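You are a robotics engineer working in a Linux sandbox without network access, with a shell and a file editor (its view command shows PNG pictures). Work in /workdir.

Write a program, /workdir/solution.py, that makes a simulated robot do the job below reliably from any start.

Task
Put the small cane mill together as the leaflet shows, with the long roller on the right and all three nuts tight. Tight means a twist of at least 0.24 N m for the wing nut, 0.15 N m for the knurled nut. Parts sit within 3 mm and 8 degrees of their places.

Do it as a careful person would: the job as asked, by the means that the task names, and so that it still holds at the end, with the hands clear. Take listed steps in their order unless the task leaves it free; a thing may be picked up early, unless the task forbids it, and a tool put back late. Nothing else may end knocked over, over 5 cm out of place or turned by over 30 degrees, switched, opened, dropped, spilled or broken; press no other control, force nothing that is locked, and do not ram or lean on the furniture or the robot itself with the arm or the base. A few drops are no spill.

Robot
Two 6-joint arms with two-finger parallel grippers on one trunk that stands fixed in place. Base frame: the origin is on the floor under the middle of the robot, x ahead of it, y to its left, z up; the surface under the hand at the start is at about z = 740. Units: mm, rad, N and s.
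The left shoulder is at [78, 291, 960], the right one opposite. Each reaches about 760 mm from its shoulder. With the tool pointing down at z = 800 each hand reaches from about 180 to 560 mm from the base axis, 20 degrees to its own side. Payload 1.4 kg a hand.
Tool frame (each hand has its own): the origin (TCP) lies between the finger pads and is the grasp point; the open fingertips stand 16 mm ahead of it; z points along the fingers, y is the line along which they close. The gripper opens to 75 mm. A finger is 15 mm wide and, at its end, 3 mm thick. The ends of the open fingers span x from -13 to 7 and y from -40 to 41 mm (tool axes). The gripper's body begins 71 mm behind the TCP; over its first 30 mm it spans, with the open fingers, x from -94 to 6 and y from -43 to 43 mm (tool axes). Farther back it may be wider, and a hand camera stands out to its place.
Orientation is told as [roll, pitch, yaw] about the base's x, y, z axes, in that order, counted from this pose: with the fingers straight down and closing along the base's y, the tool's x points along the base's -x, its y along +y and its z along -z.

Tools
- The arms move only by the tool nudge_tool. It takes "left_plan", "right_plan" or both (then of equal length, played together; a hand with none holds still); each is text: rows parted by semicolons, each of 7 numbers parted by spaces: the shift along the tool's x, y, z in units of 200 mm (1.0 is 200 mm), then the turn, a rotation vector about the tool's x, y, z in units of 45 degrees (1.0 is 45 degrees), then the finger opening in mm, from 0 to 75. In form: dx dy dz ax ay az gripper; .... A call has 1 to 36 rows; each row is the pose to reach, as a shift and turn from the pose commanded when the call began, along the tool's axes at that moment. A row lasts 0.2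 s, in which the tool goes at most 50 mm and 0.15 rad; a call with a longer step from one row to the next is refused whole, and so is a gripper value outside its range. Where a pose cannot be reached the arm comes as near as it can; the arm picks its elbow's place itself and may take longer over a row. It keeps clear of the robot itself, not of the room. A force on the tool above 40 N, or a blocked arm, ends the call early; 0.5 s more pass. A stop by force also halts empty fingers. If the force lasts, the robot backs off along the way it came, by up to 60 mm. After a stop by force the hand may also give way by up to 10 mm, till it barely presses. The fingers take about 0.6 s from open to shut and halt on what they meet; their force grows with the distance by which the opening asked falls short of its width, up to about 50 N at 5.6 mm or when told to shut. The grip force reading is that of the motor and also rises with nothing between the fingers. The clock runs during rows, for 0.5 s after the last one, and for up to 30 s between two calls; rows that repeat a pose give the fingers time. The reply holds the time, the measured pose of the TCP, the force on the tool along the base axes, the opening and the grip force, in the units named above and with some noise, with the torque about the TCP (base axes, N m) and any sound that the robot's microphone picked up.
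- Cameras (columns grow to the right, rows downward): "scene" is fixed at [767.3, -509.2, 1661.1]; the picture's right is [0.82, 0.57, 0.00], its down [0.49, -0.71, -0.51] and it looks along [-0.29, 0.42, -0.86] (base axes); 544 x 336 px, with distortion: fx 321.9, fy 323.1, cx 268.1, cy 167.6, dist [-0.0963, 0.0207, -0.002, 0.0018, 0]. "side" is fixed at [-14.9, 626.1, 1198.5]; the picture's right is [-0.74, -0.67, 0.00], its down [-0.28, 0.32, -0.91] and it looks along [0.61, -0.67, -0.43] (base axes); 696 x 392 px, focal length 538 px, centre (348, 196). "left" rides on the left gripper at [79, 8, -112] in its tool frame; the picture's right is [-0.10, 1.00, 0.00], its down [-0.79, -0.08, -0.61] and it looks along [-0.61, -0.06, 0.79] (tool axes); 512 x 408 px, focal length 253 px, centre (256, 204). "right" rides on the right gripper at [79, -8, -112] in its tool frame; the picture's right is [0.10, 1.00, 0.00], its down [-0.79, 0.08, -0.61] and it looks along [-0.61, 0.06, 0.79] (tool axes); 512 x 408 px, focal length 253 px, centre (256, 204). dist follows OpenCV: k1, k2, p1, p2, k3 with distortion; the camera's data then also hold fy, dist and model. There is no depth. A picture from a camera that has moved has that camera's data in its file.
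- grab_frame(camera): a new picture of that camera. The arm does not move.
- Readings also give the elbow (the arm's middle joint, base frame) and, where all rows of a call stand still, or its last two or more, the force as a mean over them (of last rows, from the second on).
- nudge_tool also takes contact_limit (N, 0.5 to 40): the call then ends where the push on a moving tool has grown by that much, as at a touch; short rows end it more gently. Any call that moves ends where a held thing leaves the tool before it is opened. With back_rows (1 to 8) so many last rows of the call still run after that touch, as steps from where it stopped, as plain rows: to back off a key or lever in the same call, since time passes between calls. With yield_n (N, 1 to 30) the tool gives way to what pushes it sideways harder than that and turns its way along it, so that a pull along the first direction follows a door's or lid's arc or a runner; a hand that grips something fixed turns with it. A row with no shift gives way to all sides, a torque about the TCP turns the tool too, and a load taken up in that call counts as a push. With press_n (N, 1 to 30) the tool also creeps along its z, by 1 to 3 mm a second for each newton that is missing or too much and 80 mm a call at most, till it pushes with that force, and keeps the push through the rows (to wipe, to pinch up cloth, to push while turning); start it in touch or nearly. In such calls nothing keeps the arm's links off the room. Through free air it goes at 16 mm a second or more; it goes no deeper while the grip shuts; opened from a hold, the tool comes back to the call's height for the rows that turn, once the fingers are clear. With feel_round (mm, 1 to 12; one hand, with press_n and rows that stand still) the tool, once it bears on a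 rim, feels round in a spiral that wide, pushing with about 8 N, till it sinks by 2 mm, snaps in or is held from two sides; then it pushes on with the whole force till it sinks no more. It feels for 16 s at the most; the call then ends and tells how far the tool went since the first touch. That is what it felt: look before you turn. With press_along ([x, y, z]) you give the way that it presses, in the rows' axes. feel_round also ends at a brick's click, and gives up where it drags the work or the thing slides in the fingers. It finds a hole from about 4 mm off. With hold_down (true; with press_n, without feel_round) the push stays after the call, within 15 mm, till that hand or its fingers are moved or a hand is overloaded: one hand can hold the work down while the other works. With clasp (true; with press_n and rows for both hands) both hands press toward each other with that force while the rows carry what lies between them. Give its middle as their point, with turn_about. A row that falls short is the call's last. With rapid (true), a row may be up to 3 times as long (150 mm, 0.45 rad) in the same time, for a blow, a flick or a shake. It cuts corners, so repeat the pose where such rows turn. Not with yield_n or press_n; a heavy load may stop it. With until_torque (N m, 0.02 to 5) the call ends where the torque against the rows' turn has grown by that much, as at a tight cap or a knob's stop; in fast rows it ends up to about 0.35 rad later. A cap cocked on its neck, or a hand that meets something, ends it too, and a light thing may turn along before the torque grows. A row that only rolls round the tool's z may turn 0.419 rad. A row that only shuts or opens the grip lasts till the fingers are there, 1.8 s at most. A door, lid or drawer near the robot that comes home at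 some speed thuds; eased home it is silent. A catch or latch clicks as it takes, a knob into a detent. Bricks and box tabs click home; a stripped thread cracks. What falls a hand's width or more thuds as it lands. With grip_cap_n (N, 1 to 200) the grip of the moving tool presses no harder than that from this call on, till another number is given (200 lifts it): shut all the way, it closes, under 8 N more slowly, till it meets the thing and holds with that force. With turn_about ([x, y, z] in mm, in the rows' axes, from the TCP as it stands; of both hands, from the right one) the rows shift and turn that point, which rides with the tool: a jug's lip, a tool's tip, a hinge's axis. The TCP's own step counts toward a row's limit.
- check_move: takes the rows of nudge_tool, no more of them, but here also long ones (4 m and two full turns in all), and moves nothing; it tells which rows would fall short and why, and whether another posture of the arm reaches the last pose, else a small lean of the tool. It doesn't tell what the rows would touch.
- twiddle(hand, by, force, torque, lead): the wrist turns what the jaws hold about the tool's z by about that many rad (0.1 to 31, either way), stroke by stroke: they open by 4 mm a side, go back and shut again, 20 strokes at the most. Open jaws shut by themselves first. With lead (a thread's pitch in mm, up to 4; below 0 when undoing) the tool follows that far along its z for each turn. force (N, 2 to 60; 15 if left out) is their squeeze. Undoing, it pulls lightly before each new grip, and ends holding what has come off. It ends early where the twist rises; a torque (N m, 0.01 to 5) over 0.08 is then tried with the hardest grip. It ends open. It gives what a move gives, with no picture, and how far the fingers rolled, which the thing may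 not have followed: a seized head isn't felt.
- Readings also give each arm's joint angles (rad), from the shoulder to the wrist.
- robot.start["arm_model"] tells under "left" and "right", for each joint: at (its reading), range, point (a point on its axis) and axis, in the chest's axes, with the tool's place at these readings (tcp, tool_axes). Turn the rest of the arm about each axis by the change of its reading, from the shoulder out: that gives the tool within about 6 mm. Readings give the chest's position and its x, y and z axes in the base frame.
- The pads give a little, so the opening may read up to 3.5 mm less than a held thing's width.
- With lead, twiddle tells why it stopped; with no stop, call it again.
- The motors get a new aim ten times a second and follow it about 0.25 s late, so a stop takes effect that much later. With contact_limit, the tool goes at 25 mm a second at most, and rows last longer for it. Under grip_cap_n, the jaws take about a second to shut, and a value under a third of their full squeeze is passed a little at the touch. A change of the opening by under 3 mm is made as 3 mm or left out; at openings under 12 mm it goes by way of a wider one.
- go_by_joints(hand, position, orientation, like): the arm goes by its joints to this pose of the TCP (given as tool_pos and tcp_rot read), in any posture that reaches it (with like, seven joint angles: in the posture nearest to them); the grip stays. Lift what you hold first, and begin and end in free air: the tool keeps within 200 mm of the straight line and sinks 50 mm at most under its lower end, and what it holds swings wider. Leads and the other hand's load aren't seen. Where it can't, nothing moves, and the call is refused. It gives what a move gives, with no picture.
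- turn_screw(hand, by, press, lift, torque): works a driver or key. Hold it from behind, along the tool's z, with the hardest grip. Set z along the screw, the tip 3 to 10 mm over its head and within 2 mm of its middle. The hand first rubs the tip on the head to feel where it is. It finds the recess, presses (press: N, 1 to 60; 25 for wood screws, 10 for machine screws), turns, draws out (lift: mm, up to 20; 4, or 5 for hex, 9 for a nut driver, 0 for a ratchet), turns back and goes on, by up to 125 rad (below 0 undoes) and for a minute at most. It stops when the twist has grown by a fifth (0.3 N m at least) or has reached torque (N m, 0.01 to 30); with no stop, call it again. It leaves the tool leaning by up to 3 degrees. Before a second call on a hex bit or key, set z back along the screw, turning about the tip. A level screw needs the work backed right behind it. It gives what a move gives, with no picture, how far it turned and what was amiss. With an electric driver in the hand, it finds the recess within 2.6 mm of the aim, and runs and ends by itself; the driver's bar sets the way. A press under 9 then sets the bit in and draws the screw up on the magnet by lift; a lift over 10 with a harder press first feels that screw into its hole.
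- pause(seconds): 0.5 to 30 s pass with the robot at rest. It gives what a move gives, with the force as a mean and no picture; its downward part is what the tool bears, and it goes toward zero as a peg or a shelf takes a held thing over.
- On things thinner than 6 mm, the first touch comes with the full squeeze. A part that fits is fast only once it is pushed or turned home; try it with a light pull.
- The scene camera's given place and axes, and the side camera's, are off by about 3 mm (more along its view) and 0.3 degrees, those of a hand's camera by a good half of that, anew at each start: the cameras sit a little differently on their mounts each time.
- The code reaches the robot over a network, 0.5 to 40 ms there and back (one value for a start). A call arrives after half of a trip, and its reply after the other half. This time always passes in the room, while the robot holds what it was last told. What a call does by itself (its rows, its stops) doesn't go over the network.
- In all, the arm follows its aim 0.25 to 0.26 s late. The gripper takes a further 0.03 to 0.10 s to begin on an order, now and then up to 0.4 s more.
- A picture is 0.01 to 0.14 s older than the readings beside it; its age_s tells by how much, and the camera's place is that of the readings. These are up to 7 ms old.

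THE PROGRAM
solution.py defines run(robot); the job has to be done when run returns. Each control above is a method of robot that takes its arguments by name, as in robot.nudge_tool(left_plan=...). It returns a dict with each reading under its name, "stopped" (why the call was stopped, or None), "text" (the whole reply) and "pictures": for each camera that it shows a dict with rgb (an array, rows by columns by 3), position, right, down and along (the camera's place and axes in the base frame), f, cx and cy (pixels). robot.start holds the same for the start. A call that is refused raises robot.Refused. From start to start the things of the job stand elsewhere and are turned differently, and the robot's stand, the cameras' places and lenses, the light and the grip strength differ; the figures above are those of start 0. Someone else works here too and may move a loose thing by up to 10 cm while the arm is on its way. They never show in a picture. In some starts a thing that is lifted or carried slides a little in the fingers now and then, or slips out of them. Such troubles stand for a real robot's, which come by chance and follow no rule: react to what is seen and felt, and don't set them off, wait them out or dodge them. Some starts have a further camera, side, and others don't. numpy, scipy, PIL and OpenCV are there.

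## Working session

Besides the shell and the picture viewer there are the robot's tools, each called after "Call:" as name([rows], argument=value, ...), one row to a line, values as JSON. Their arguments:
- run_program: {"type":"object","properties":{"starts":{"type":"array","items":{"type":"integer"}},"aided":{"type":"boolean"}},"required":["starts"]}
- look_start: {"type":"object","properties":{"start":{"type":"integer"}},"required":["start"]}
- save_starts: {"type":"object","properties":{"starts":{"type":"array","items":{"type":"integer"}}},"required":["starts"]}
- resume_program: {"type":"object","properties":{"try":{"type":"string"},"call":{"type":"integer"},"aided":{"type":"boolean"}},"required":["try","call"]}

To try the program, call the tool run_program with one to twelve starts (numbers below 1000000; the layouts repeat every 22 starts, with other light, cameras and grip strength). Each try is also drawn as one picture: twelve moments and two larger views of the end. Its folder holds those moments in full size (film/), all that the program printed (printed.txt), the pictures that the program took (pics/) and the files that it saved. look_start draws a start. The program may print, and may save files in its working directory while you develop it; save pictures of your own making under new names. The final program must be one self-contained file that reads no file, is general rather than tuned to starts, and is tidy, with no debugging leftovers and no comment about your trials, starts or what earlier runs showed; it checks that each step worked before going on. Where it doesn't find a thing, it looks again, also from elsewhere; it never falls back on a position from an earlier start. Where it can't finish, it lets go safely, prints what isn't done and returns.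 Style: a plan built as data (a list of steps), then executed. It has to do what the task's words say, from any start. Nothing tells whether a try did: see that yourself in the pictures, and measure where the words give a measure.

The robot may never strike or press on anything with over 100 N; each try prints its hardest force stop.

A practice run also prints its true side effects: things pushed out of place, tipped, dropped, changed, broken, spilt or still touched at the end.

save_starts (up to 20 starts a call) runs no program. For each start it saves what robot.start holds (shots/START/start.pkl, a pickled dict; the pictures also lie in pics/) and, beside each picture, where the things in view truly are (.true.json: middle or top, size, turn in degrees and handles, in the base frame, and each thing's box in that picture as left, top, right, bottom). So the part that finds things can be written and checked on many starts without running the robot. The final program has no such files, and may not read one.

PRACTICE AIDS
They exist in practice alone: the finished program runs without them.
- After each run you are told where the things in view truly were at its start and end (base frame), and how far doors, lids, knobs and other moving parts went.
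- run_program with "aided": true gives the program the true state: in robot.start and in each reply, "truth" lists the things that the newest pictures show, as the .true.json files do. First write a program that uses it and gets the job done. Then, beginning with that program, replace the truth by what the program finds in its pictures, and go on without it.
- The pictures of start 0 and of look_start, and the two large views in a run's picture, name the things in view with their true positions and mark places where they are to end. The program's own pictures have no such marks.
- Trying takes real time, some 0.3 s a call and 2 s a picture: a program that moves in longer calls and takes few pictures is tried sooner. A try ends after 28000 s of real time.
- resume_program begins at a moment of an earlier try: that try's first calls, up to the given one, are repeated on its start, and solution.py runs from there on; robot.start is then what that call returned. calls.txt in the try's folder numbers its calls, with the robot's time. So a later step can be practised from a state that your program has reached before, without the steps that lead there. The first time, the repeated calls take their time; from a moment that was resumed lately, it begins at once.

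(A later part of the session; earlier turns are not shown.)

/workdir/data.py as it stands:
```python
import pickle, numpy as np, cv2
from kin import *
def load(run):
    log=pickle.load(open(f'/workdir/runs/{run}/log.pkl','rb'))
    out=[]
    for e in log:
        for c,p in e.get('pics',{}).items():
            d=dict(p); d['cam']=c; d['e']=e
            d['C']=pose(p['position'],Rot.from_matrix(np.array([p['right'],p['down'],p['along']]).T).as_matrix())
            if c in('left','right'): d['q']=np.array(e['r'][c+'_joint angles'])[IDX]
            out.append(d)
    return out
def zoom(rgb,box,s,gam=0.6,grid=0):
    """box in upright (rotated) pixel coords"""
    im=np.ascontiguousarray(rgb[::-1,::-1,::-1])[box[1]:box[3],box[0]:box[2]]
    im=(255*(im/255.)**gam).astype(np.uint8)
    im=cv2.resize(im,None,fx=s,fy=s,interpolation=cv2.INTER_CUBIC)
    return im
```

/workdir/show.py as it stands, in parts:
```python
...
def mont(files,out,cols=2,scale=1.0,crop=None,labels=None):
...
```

Call:
run_program(starts=[0,1,2,3,4,5,6,7,8,9,10], aided=true)

```text
start 0: the program ran to its end; ended at 37 s after 24 calls; force stops 0; side effects: none; picture: runs/010_start0/film.png
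truly, at the start (base frame, mm): brass bush middle [416.0, 31.0, 750.0], turned -126.0 degrees; short roller middle [654.0, 249.0, 799.0], turned -104.0 degrees; mill gear middle [620.0, -220.0, 749.0], turned -90.0 degrees; brass bush middle [558.0, 138.0, 750.0], turned -115.0 degrees; long roller middle [637.0, 179.0, 811.0], turned -104.0 degrees; mill gear middle [619.0, -304.0, 749.0], turned -97.0 degrees; bridge plate middle [439.0, 191.0, 757.0], turned -51.0 degrees; mill crank middle [553.0, -306.0, 770.0], turned -95.0 degrees; drain strainer middle [549.0, 247.0, 755.0], turned -99.0 degrees; wing nut middle [401.0, -101.0, 750.0], turned -23.0 degrees; wing nut middle [412.0, -284.0, 750.0], turned 30.0 degrees; knurled nut middle [344.0, -231.0, 747.0], turned -108.0 degrees; bridge rest middle [439.0, 191.0, 746.0], turned -51.0 degrees; drilled block middle [646.0, 214.0, 751.0], turned -104.0 degrees
truly, at the end (base frame, mm): brass bush middle [416.0, 31.0, 750.0], turned -126.0 degrees; short roller middle [654.0, 249.0, 799.0], turned -104.0 degrees; mill gear middle [620.0, -220.0, 749.0], turned -90.0 degrees; brass bush middle [558.0, 138.0, 750.0], turned -115.0 degrees; long roller middle [637.0, 179.0, 811.0], turned -104.0 degrees; mill gear middle [619.0, -304.0, 749.0], turned -97.0 degrees; bridge plate middle [439.0, 191.0, 757.0], turned -51.0 degrees; mill crank middle [553.0, -306.0, 770.0], turned -95.0 degrees; drain strainer middle [549.0, 247.0, 755.0], turned -99.0 degrees; wing nut middle [401.0, -101.0, 750.0], turned -23.0 degrees; wing nut middle [412.0, -284.0, 750.0], turned 30.0 degrees; knurled nut middle [344.0, -231.0, 747.0], turned -108.0 degrees; bridge rest middle [439.0, 191.0, 746.0], turned -51.0 degrees
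None [-2.  5. -0.  1.  0.  1.]
None [ 2. -6. 13. -8. -9. -1.]
None [-2.  7. 11.  2.  0. -3.]
None [ 0.  4.  3. 10. -1.  6.]
None [ 2. -5. -4. -1.  4.  1.]
None [ 0. 11. -5. -3.  2.  0.]
None [ 2. -4.  3.  6. -8. -4.]
None [-3. -3.  5.  2.  2.  3.]
None [-5.  0. 10. -5. -2. -1.]
None [  3.   3. -16.   8.   4.   2.]

start 1: the program ran to its end; ended at 37 s after 24 calls; force stops 0; side effects: none; picture: runs/010_start1/film.png
truly, at the start (base frame, mm): brass bush middle [515.0, 104.0, 750.0], turned -84.0 degrees; short roller middle [616.0, 187.0, 799.0], turned -82.0 degrees; mill gear middle [625.0, -230.0, 749.0], turned -62.0 degrees; brass bush middle [522.0, 198.0, 750.0], turned -92.0 degrees; long roller middle [626.0, 115.0, 811.0], turned -82.0 degrees; mill gear middle [626.0, -347.0, 749.0], turned -69.0 degrees; bridge plate middle [408.0, 129.0, 757.0], turned -124.0 degrees; mill crank middle [538.0, -299.0, 770.0], turned -100.0 degrees; drain strainer middle [535.0, 256.0, 755.0], turned -68.0 degrees; wing nut middle [407.0, -122.0, 750.0], turned 4.0 degrees; wing nut middle [342.0, -199.0, 750.0], turned 8.0 degrees; knurled nut middle [371.0, -319.0, 747.0], turned -88.0 degrees; bridge rest middle [408.0, 129.0, 746.0], turned -124.0 degrees; drilled block middle [621.0, 151.0, 751.0], turned -82.0 degrees
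truly, at the end (base frame, mm): brass bush middle [515.0, 104.0, 750.0], turned -84.0 degrees; short roller middle [616.0, 187.0, 799.0], turned -82.0 degrees; mill gear middle [625.0, -230.0, 749.0], turned -62.0 degrees; brass bush middle [522.0, 198.0, 750.0], turned -92.0 degrees; long roller middle [626.0, 115.0, 811.0], turned -82.0 degrees; mill gear middle [626.0, -347.0, 749.0], turned -69.0 degrees; bridge plate middle [408.0, 129.0, 757.0], turned -124.0 degrees; mill crank middle [538.0, -299.0, 770.0], turned -100.0 degrees; drain strainer middle [535.0, 256.0, 755.0], turned -68.0 degrees; wing nut middle [407.0, -122.0, 750.0], turned 4.0 degrees; wing nut middle [342.0, -199.0, 750.0], turned 8.0 degrees; knurled nut middle [371.0, -319.0, 747.0], turned -88.0 degrees; bridge rest middle [408.0, 129.0, 746.0], turned -124.0 degrees
None [-2.  5.  4. -3. -1.  0.]
None [ 5. -5.  3. -2. -6. -4.]
None [-5.  1. 16. -7.  5. -0.]
None [-3. -3. 11.  2. -4. -3.]
None [-1. -6.  2.  6. -2. -1.]
None [-4. -4. 15. -1. -4. -4.]
None [  4.   5.   0. -10. -10.  -2.]
None [-3. -6. 17.  4. -1.  2.]
None [-1.  2. -1.  5.  0.  4.]
None [ 3.  6. -7.  5. -1.  0.]

start 2: the program ran to its end; ended at 37 s after 24 calls; force stops 0; side effects: none; picture: runs/010_start2/film.png
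truly, at the start (base frame, mm): brass bush middle [446.0, 17.0, 750.0], turned -67.0 degrees; short roller middle [642.0, 193.0, 799.0], turned -87.0 degrees; mill gear middle [627.0, -189.0, 749.0], turned -100.0 degrees; brass bush middle [547.0, 159.0, 750.0], turned -82.0 degrees; long roller middle [646.0, 121.0, 811.0], turned -87.0 degrees; mill gear middle [615.0, -278.0, 749.0], turned -91.0 degrees; bridge plate middle [471.0, 197.0, 757.0], turned -97.0 degrees; mill crank middle [533.0, -265.0, 770.0], turned -85.0 degrees; drain strainer middle [560.0, 289.0, 755.0], turned -106.0 degrees; wing nut middle [445.0, -175.0, 750.0], turned -55.0 degrees; wing nut middle [394.0, -233.0, 750.0], turned 7.0 degrees; knurled nut middle [567.0, -366.0, 747.0], turned -97.0 degrees; bridge rest middle [471.0, 197.0, 746.0], turned -97.0 degrees; drilled block middle [644.0, 157.0, 751.0], turned -87.0 degrees
truly, at the end (base frame, mm): brass bush middle [446.0, 17.0, 750.0], turned -67.0 degrees; short roller middle [642.0, 193.0, 799.0], turned -87.0 degrees; mill gear middle [627.0, -189.0, 749.0], turned -100.0 degrees; brass bush middle [547.0, 159.0, 750.0], turned -82.0 degrees; long roller middle [646.0, 121.0, 811.0], turned -87.0 degrees; mill gear middle [615.0, -278.0, 749.0], turned -91.0 degrees; bridge plate middle [471.0, 197.0, 757.0], turned -97.0 degrees; mill crank middle [533.0, -265.0, 770.0], turned -85.0 degrees; drain strainer middle [560.0, 289.0, 755.0], turned -106.0 degrees; wing nut middle [445.0, -175.0, 750.0], turned -55.0 degrees; wing nut middle [394.0, -233.0, 750.0], turned 7.0 degrees; knurled nut middle [567.0, -366.0, 747.0], turned -97.0 degrees; bridge rest middle [471.0, 197.0, 746.0], turned -97.0 degrees
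None [-2.  1.  5.  4. -7.  0.]
None [ -1.   4.  -5.  -4.  -2. -11.]
None [-3. -5. 26. -7.  5.  3.]
None [-2.  5. -4.  3. -2. -2.]
None [ 2.  4. -7. 13.  3.  2.]
None [-2.  3. -2.  5.  5.  3.]
None [10. -7.  6. -5. -1. -0.]
None [ 0. -5. 15. -4.  8.  6.]
None [-10.  12.  10.  -8.  -7.  -6.]
None [-4. -8. 14. -2. -0. -2.]

start 3: the program ran to its end; ended at 37 s after 24 calls; force stops 0; side effects: none; picture: runs/010_start3/film.png
truly, at the start (base frame, mm): brass bush middle [538.0, 106.0, 750.0], turned -71.0 degrees; short roller middle [629.0, 177.0, 799.0], turned -78.0 degrees; mill gear middle [605.0, -232.0, 749.0], turned -114.0 degrees; brass bush middle [461.0, 175.0, 750.0], turned -69.0 degrees; long roller middle [643.0, 106.0, 811.0], turned -78.0 degrees; mill gear middle [618.0, -325.0, 749.0], turned -107.0 degrees; bridge plate middle [365.0, 88.0, 757.0], turned -80.0 degrees; mill crank middle [526.0, -249.0, 770.0], turned -86.0 degrees; drain strainer middle [434.0, 251.0, 755.0], turned -107.0 degrees; wing nut middle [422.0, -111.0, 750.0], turned -32.0 degrees; wing nut middle [423.0, -227.0, 750.0], turned 16.0 degrees; knurled nut middle [442.0, -341.0, 747.0], turned -77.0 degrees
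truly, at the end (base frame, mm): brass bush middle [538.0, 106.0, 750.0], turned -71.0 degrees; short roller middle [629.0, 177.0, 799.0], turned -78.0 degrees; mill gear middle [605.0, -232.0, 749.0], turned -114.0 degrees; brass bush middle [461.0, 175.0, 750.0], turned -69.0 degrees; long roller middle [643.0, 106.0, 811.0], turned -78.0 degrees; mill gear middle [618.0, -325.0, 749.0], turned -107.0 degrees; bridge plate middle [365.0, 88.0, 757.0], turned -80.0 degrees; mill crank middle [526.0, -249.0, 770.0], turned -86.0 degrees; drain strainer middle [434.0, 251.0, 755.0], turned -107.0 degrees; wing nut middle [422.0, -111.0, 750.0], turned -32.0 degrees; wing nut middle [423.0, -227.0, 750.0], turned 16.0 degrees; knurled nut middle [442.0, -341.0, 747.0], turned -77.0 degrees; bridge rest middle [365.0, 88.0, 746.0], turned -80.0 degrees
None [  2.   9. -11.  -1.   1.   6.]
None [ 2.  1. -0.  2. -6. -4.]
None [-5. -5. 16. -5.  8.  7.]
None [ 0. -0.  5.  4. -9. -0.]
None [-1. -5.  2.  3.  1.  1.]
None [ -1.  11. -13.  12.  -2.  -1.]
None [ -1.  -1.   1.  -7. -11.  -4.]
None [-2.  2.  6. 13.  4.  1.]
None [ 1.  7.  1.  1. -4.  6.]
None [-2. -3. -3. -4.  0. -0.]

start 4: the program ran to its end; ended at 37 s after 24 calls; force stops 0; side effects: none; picture: runs/010_start4/film.png
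truly, at the start (base frame, mm): brass bush middle [427.0, -4.0, 750.0], turned -93.0 degrees; short roller middle [628.0, 160.0, 799.0], turned -60.0 degrees; mill gear middle [707.0, -191.0, 749.0], turned -82.0 degrees; brass bush middle [520.0, 128.0, 750.0], turned -102.0 degrees; long roller middle [664.0, 97.0, 811.0], turned -60.0 degrees; mill gear middle [624.0, -318.0, 749.0], turned -90.0 degrees; bridge plate middle [401.0, 178.0, 757.0], turned -115.0 degrees; mill crank middle [530.0, -259.0, 770.0], turned -91.0 degrees; drain strainer middle [544.0, 234.0, 755.0], turned -95.0 degrees; wing nut middle [472.0, -211.0, 750.0], turned -9.0 degrees; wing nut middle [413.0, -324.0, 750.0], turned 16.0 degrees; knurled nut middle [434.0, -380.0, 747.0], turned -122.0 degrees; bridge rest middle [401.0, 178.0, 746.0], turned -115.0 degrees
truly, at the end (base frame, mm): brass bush middle [427.0, -4.0, 750.0], turned -93.0 degrees; short roller middle [628.0, 160.0, 799.0], turned -60.0 degrees; mill gear middle [707.0, -191.0, 749.0], turned -82.0 degrees; brass bush middle [520.0, 128.0, 750.0], turned -102.0 degrees; long roller middle [664.0, 97.0, 811.0], turned -60.0 degrees; mill gear middle [624.0, -318.0, 749.0], turned -90.0 degrees; bridge plate middle [401.0, 178.0, 757.0], turned -115.0 degrees; mill crank middle [530.0, -259.0, 770.0], turned -91.0 degrees; drain strainer middle [544.0, 234.0, 755.0], turned -95.0 degrees; wing nut middle [472.0, -211.0, 750.0], turned -9.0 degrees; wing nut middle [413.0, -324.0, 750.0], turned 16.0 degrees; knurled nut middle [434.0, -380.0, 747.0], turned -122.0 degrees; bridge rest middle [401.0, 178.0, 746.0], turned -115.0 degrees
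None [-2.  6. -8. 10. -0. -2.]
None [ -1.  -3.   4.  -5.  -6. -12.]
None [-2. -2. 13. -1.  1. -0.]
None [ 1. 13. -1.  1.  3.  3.]
None [ 2. -5. 11. -7. -2. -1.]
None [ -1.   7. -13.   4.  -3.   4.]
None [ 1. -5.  2. -1. -8. -9.]
None [-2. -4. 12.  2. -1.  1.]
None [-1.  7.  4. -0. -0.  3.]
None [ 3.  2. -4.  3.  4.  5.]

start 5: the program ran to its end; ended at 37 s after 24 calls; force stops 0; side effects: none; picture: runs/010_start5/film.png
truly, at the start (base frame, mm): brass bush middle [507.0, 160.0, 750.0], turned -77.0 degrees; short roller middle [625.0, 173.0, 799.0], turned -77.0 degrees; mill gear middle [643.0, -114.0, 749.0], turned -77.0 degrees; brass bush middle [553.0, 117.0, 750.0], turned -103.0 degrees; long roller middle [642.0, 103.0, 811.0], turned -77.0 degrees; mill gear middle [552.0, -383.0, 749.0], turned -97.0 degrees; bridge plate middle [425.0, 149.0, 757.0], turned -107.0 degrees; mill crank middle [632.0, -243.0, 770.0], turned -75.0 degrees; drain strainer middle [528.0, 283.0, 755.0], turned -72.0 degrees; wing nut middle [386.0, -231.0, 750.0], turned -25.0 degrees; wing nut middle [460.0, -226.0, 750.0], turned -16.0 degrees; knurled nut middle [386.0, -313.0, 747.0], turned -102.0 degrees; bridge rest middle [425.0, 149.0, 746.0], turned -107.0 degrees; drilled block middle [634.0, 138.0, 751.0], turned -77.0 degrees
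truly, at the end (base frame, mm): brass bush middle [507.0, 160.0, 750.0], turned -77.0 degrees; short roller middle [625.0, 173.0, 799.0], turned -77.0 degrees; mill gear middle [643.0, -114.0, 749.0], turned -77.0 degrees; brass bush middle [553.0, 117.0, 750.0], turned -103.0 degrees; long roller middle [642.0, 103.0, 811.0], turned -77.0 degrees; mill gear middle [552.0, -383.0, 749.0], turned -97.0 degrees; bridge plate middle [425.0, 149.0, 757.0], turned -107.0 degrees; mill crank middle [632.0, -243.0, 770.0], turned -75.0 degrees; drain strainer middle [528.0, 283.0, 755.0], turned -72.0 degrees; wing nut middle [386.0, -231.0, 750.0], turned -25.0 degrees; wing nut middle [460.0, -226.0, 750.0], turned -16.0 degrees; knurled nut middle [386.0, -313.0, 747.0], turned -102.0 degrees; bridge rest middle [425.0, 149.0, 746.0], turned -107.0 degrees
None [-2.  2. -4.  4. -4. -0.]
None [  3.   1.  -4. -14.  -7.  -3.]
None [-1. -2.  7. 12.  1.  1.]
None [-1.  2. 14. -4. -1.  4.]
None [ 1.  2. -8.  7.  1. -3.]
None [-1.  5. -3.  4. -2.  3.]
None [  4.  -1.  -1.  -7. -10.  -3.]
None [-1. -2.  6.  7. -0.  2.]
None [-4.  5.  7. -4. -2.  0.]
None [-0.  1. -6.  7. -1. -4.]

start 6: the program ran to its end; ended at 37 s after 24 calls; force stops 0; side effects: none; picture: runs/010_start6/film.png
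truly, at the start (base frame, mm): brass bush middle [442.0, -98.0, 750.0], turned -115.0 degrees; short roller middle [635.0, 142.0, 799.0], turned -94.0 degrees; mill gear middle [623.0, -323.0, 749.0], turned -75.0 degrees; brass bush middle [456.0, -15.0, 750.0], turned -76.0 degrees; long roller middle [630.0, 70.0, 811.0], turned -94.0 degrees; mill gear middle [660.0, -454.0, 749.0], turned -91.0 degrees; bridge plate middle [480.0, 123.0, 757.0], turned -95.0 degrees; mill crank middle [542.0, -381.0, 770.0], turned -80.0 degrees; drain strainer middle [561.0, 141.0, 755.0], turned -100.0 degrees; wing nut middle [393.0, -267.0, 750.0], turned -41.0 degrees; wing nut middle [481.0, -361.0, 750.0], turned 21.0 degrees; knurled nut middle [412.0, -384.0, 747.0], turned -58.0 degrees; bridge rest middle [480.0, 123.0, 746.0], turned -95.0 degrees
truly, at the end (base frame, mm): brass bush middle [442.0, -98.0, 750.0], turned -115.0 degrees; short roller middle [635.0, 142.0, 799.0], turned -94.0 degrees; mill gear middle [623.0, -323.0, 749.0], turned -75.0 degrees; brass bush middle [456.0, -15.0, 750.0], turned -76.0 degrees; long roller middle [630.0, 70.0, 811.0], turned -94.0 degrees; mill gear middle [660.0, -454.0, 749.0], turned -91.0 degrees; bridge plate middle [480.0, 123.0, 757.0], turned -95.0 degrees; mill crank middle [542.0, -381.0, 770.0], turned -80.0 degrees; drain strainer middle [561.0, 141.0, 755.0], turned -100.0 degrees; wing nut middle [393.0, -267.0, 750.0], turned -41.0 degrees; wing nut middle [481.0, -361.0, 750.0], turned 21.0 degrees; knurled nut middle [412.0, -384.0, 747.0], turned -58.0 degrees; bridge rest middle [480.0, 123.0, 746.0], turned -95.0 degrees
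None [  2.  -3.  22. -10.  -2.  -2.]
None [ 8. -1. -7.  1. -9.  2.]
None [ 1.  5. 10. 16.  3.  4.]
None [-4.  6.  3. -8.  2.  3.]
None [-6. -3.  1.  4. -2. -3.]
None [ -3.  12. -18.  14.  -1.   0.]
None [ 7. -2.  2.  2. -8.  1.]
None [-4.  4. 10. -3. -0.  0.]
None [-11.  -8.  19. -10.  -3.  -5.]
None [ 1. -7.  5.  0. -0. -2.]

start 7: the program ran to its end; ended at 37 s after 24 calls; force stops 0; side effects: none; picture: runs/010_start7/film.png
truly, at the start (base frame, mm): brass bush middle [544.0, 131.0, 750.0], turned -57.0 degrees; short roller middle [629.0, 204.0, 799.0], turned -75.0 degrees; mill gear middle [641.0, -182.0, 749.0], turned -60.0 degrees; brass bush middle [479.0, 209.0, 750.0], turned -91.0 degrees; long roller middle [647.0, 135.0, 811.0], turned -75.0 degrees; mill gear middle [639.0, -360.0, 749.0], turned -75.0 degrees; bridge plate middle [370.0, 81.0, 757.0], turned -106.0 degrees; mill crank middle [412.0, -293.0, 770.0], turned -92.0 degrees; drain strainer middle [484.0, 157.0, 755.0], turned -107.0 degrees; wing nut middle [344.0, -105.0, 750.0], turned -52.0 degrees; wing nut middle [416.0, -184.0, 750.0], turned -2.0 degrees; knurled nut middle [572.0, -264.0, 747.0], turned -68.0 degrees; bridge rest middle [370.0, 81.0, 746.0], turned -106.0 degrees; drilled block middle [638.0, 169.0, 751.0], turned -75.0 degrees
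truly, at the end (base frame, mm): brass bush middle [544.0, 131.0, 750.0], turned -57.0 degrees; short roller middle [629.0, 204.0, 799.0], turned -75.0 degrees; mill gear middle [641.0, -182.0, 749.0], turned -60.0 degrees; brass bush middle [479.0, 209.0, 750.0], turned -91.0 degrees; long roller middle [647.0, 135.0, 811.0], turned -75.0 degrees; mill gear middle [639.0, -360.0, 749.0], turned -75.0 degrees; bridge plate middle [370.0, 81.0, 757.0], turned -106.0 degrees; mill crank middle [412.0, -293.0, 770.0], turned -92.0 degrees; drain strainer middle [484.0, 157.0, 755.0], turned -107.0 degrees; wing nut middle [344.0, -105.0, 750.0], turned -52.0 degrees; wing nut middle [416.0, -184.0, 750.0], turned -2.0 degrees; knurled nut middle [572.0, -264.0, 747.0], turned -68.0 degrees; bridge rest middle [370.0, 81.0, 746.0], turned -106.0 degrees
None [-1. 10. -2.  2. -1. -0.]
None [-2. -9. 12. -7. -8. -7.]
None [2. 5. 4. 3. 3. 4.]
None [-3. -1.  5.  7. -2.  3.]
None [ 1. -2. -7.  0.  2. -2.]
None [-1.  7. -2.  3.  1.  4.]
None [ 0. -4.  4. -3. -4. -5.]
None [-1.  1.  7.  2.  4.  1.]
None [-2.  3.  7.  4. -1. -3.]
None [ 2. -5. -0. -1.  2.  0.]

start 8: the program ran to its end; ended at 37 s after 24 calls; force stops 0; side effects: none; picture: runs/010_start8/film.png
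truly, at the start (base frame, mm): brass bush middle [424.0, -7.0, 750.0], turned -123.0 degrees; short roller middle [627.0, 150.0, 799.0], turned -56.0 degrees; mill gear middle [679.0, -143.0, 749.0], turned -56.0 degrees; brass bush middle [522.0, 146.0, 750.0], turned -82.0 degrees; long roller middle [667.0, 90.0, 811.0], turned -56.0 degrees; mill gear middle [640.0, -309.0, 749.0], turned -112.0 degrees; bridge plate middle [432.0, 165.0, 757.0], turned -112.0 degrees; mill crank middle [572.0, -299.0, 770.0], turned -95.0 degrees; drain strainer middle [529.0, 251.0, 755.0], turned -121.0 degrees; wing nut middle [395.0, -119.0, 750.0], turned -8.0 degrees; wing nut middle [512.0, -343.0, 750.0], turned 0.0 degrees; knurled nut middle [412.0, -352.0, 747.0], turned -106.0 degrees; bridge rest middle [432.0, 165.0, 746.0], turned -112.0 degrees; drilled block middle [647.0, 120.0, 751.0], turned -56.0 degrees
truly, at the end (base frame, mm): brass bush middle [424.0, -7.0, 750.0], turned -123.0 degrees; short roller middle [627.0, 150.0, 799.0], turned -56.0 degrees; mill gear middle [679.0, -143.0, 749.0], turned -56.0 degrees; brass bush middle [522.0, 146.0, 750.0], turned -82.0 degrees; long roller middle [667.0, 90.0, 811.0], turned -56.0 degrees; mill gear middle [640.0, -309.0, 749.0], turned -112.0 degrees; bridge plate middle [432.0, 165.0, 757.0], turned -112.0 degrees; mill crank middle [572.0, -299.0, 770.0], turned -95.0 degrees; drain strainer middle [529.0, 251.0, 755.0], turned -121.0 degrees; wing nut middle [395.0, -119.0, 750.0], turned -8.0 degrees; wing nut middle [512.0, -343.0, 750.0], turned 0.0 degrees; knurled nut middle [412.0, -352.0, 747.0], turned -106.0 degrees; bridge rest middle [432.0, 165.0, 746.0], turned -112.0 degrees
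None [  3.  13. -11.   5.   1.   6.]
None [  6.   9. -18.   6.  -4.  -5.]
None [-7. -6.  9.  1.  5. -1.]
None [-0.  6.  0. -5. -3.  1.]
None [  0. -14.  15.  -2.   2.  -1.]
None [ 0.  4.  4. -2. -1.  0.]
None [ -2.   3.  -4.  -1. -14.  -6.]
None [-1.  0.  7.  6.  5.  2.]
None [ 3. -1.  7. -1. -6.  7.]
None [-0. -1. -3.  2. -3. -3.]

start 9: the program ran to its end; ended at 37 s after 24 calls; force stops 0; side effects: none; picture: runs/010_start9/film.png
truly, at the start (base frame, mm): brass bush middle [501.0, 167.0, 750.0], turned -113.0 degrees; short roller middle [626.0, 132.0, 799.0], turned -68.0 degrees; mill gear middle [641.0, -236.0, 749.0], turned -83.0 degrees; brass bush middle [549.0, 197.0, 750.0], turned -105.0 degrees; long roller middle [653.0, 65.0, 811.0], turned -68.0 degrees; mill gear middle [654.0, -356.0, 749.0], turned -84.0 degrees; bridge plate middle [370.0, 147.0, 757.0], turned -73.0 degrees; mill crank middle [558.0, -250.0, 770.0], turned -108.0 degrees; drain strainer middle [449.0, 283.0, 755.0], turned -96.0 degrees; wing nut middle [433.0, -151.0, 750.0], turned -46.0 degrees; wing nut middle [475.0, -275.0, 750.0], turned 9.0 degrees; knurled nut middle [410.0, -250.0, 747.0], turned -89.0 degrees; bridge rest middle [370.0, 147.0, 746.0], turned -73.0 degrees; drilled block middle [639.0, 99.0, 751.0], turned -68.0 degrees
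truly, at the end (base frame, mm): brass bush middle [501.0, 167.0, 750.0], turned -113.0 degrees; short roller middle [626.0, 132.0, 799.0], turned -68.0 degrees; mill gear middle [641.0, -236.0, 749.0], turned -83.0 degrees; brass bush middle [549.0, 197.0, 750.0], turned -105.0 degrees; long roller middle [653.0, 65.0, 811.0], turned -68.0 degrees; mill gear middle [654.0, -356.0, 749.0], turned -84.0 degrees; bridge plate middle [370.0, 147.0, 757.0], turned -73.0 degrees; mill crank middle [558.0, -250.0, 770.0], turned -108.0 degrees; drain strainer middle [449.0, 283.0, 755.0], turned -96.0 degrees; wing nut middle [433.0, -151.0, 750.0], turned -46.0 degrees; wing nut middle [475.0, -275.0, 750.0], turned 9.0 degrees; knurled nut middle [410.0, -250.0, 747.0], turned -89.0 degrees; bridge rest middle [370.0, 147.0, 746.0], turned -73.0 degrees
None [-3.  2.  2.  1. -3. -2.]
None [  4.  -5.  11. -10.  -6.   2.]
None [-1. -0. 12.  0.  0.  1.]
None [-4.  3.  9.  3. -2.  0.]
None [  2.   4. -13.   3.   2.  -2.]
None [ 0.  8. -1.  4. -3.  2.]
None [ 4. -3.  0. -7. -9. -6.]
None [-3.  5.  3.  4.  3.  3.]
None [-5.  0.  7. -0. -4. -1.]
None [ 0. -6. -1.  2. -2. -3.]

start 10: the program ran to its end; ended at 37 s after 24 calls; force stops 0; side effects: none; picture: runs/010_start10/film.png
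truly, at the start (base frame, mm): brass bush middle [463.0, 134.0, 750.0], turned -80.0 degrees; short roller middle [673.0, 154.0, 799.0], turned -112.0 degrees; mill gear middle [642.0, -208.0, 749.0], turned -59.0 degrees; brass bush middle [523.0, 170.0, 750.0], turned -95.0 degrees; long roller middle [646.0, 87.0, 811.0], turned -112.0 degrees; mill gear middle [611.0, -348.0, 749.0], turned -59.0 degrees; bridge plate middle [382.0, 93.0, 757.0], turned -85.0 degrees; mill crank middle [527.0, -312.0, 770.0], turned -84.0 degrees; drain strainer middle [466.0, 204.0, 755.0], turned -64.0 degrees; wing nut middle [427.0, -128.0, 750.0], turned 12.0 degrees; wing nut middle [427.0, -261.0, 750.0], turned -19.0 degrees; knurled nut middle [445.0, -367.0, 747.0], turned -106.0 degrees; bridge rest middle [382.0, 93.0, 746.0], turned -85.0 degrees
truly, at the end (base frame, mm): brass bush middle [463.0, 134.0, 750.0], turned -80.0 degrees; short roller middle [673.0, 154.0, 799.0], turned -112.0 degrees; mill gear middle [642.0, -208.0, 749.0], turned -59.0 degrees; brass bush middle [523.0, 170.0, 750.0], turned -95.0 degrees; long roller middle [646.0, 87.0, 811.0], turned -112.0 degrees; mill gear middle [611.0, -348.0, 749.0], turned -59.0 degrees; bridge plate middle [382.0, 93.0, 757.0], turned -85.0 degrees; mill crank middle [527.0, -312.0, 770.0], turned -84.0 degrees; drain strainer middle [466.0, 204.0, 755.0], turned -64.0 degrees; wing nut middle [427.0, -128.0, 750.0], turned 12.0 degrees; wing nut middle [427.0, -261.0, 750.0], turned -19.0 degrees; knurled nut middle [445.0, -367.0, 747.0], turned -106.0 degrees; bridge rest middle [382.0, 93.0, 746.0], turned -85.0 degrees
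None [-1.  6. -2. -1.  2. -1.]
None [ 1.  0. -7.  5. -5. -4.]
None [-2.  0.  3.  5.  2. -3.]
None [-5.  7.  2.  1. -8.  4.]
None [ 2. -9.  8. -7.  3.  0.]
None [ 2.  7. -4.  5. -6.  2.]
None [ 4.  7. -8.  5. -4. -1.]
None [-2. -6.  1.  7.  8.  1.]
None [-3.  4. 10. -8. -7.  0.]
None [-2. -1. -1.  2. -2. -4.]
```

```bash
cd /workdir && cat > /tmp/m.py <<'E'
import sys; sys.path.insert(0,'/workdir')
from data import *; from show import mont
ims=[]
for k in range(11):
    st,log=pickle.load(open(f'runs/010_start{k}/log.pkl','rb'))
    ims.append(np.ascontiguousarray(log[(1,6,2,7,0,5,3,8,4,9,1)[k]]['pic']['rgb'][::-1,::-1,::-1]))
mont(ims,'v/a.png',4,0.95,labels=list(range(11)))
E
python3 /tmp/m.py
```

```text
(no output)
```

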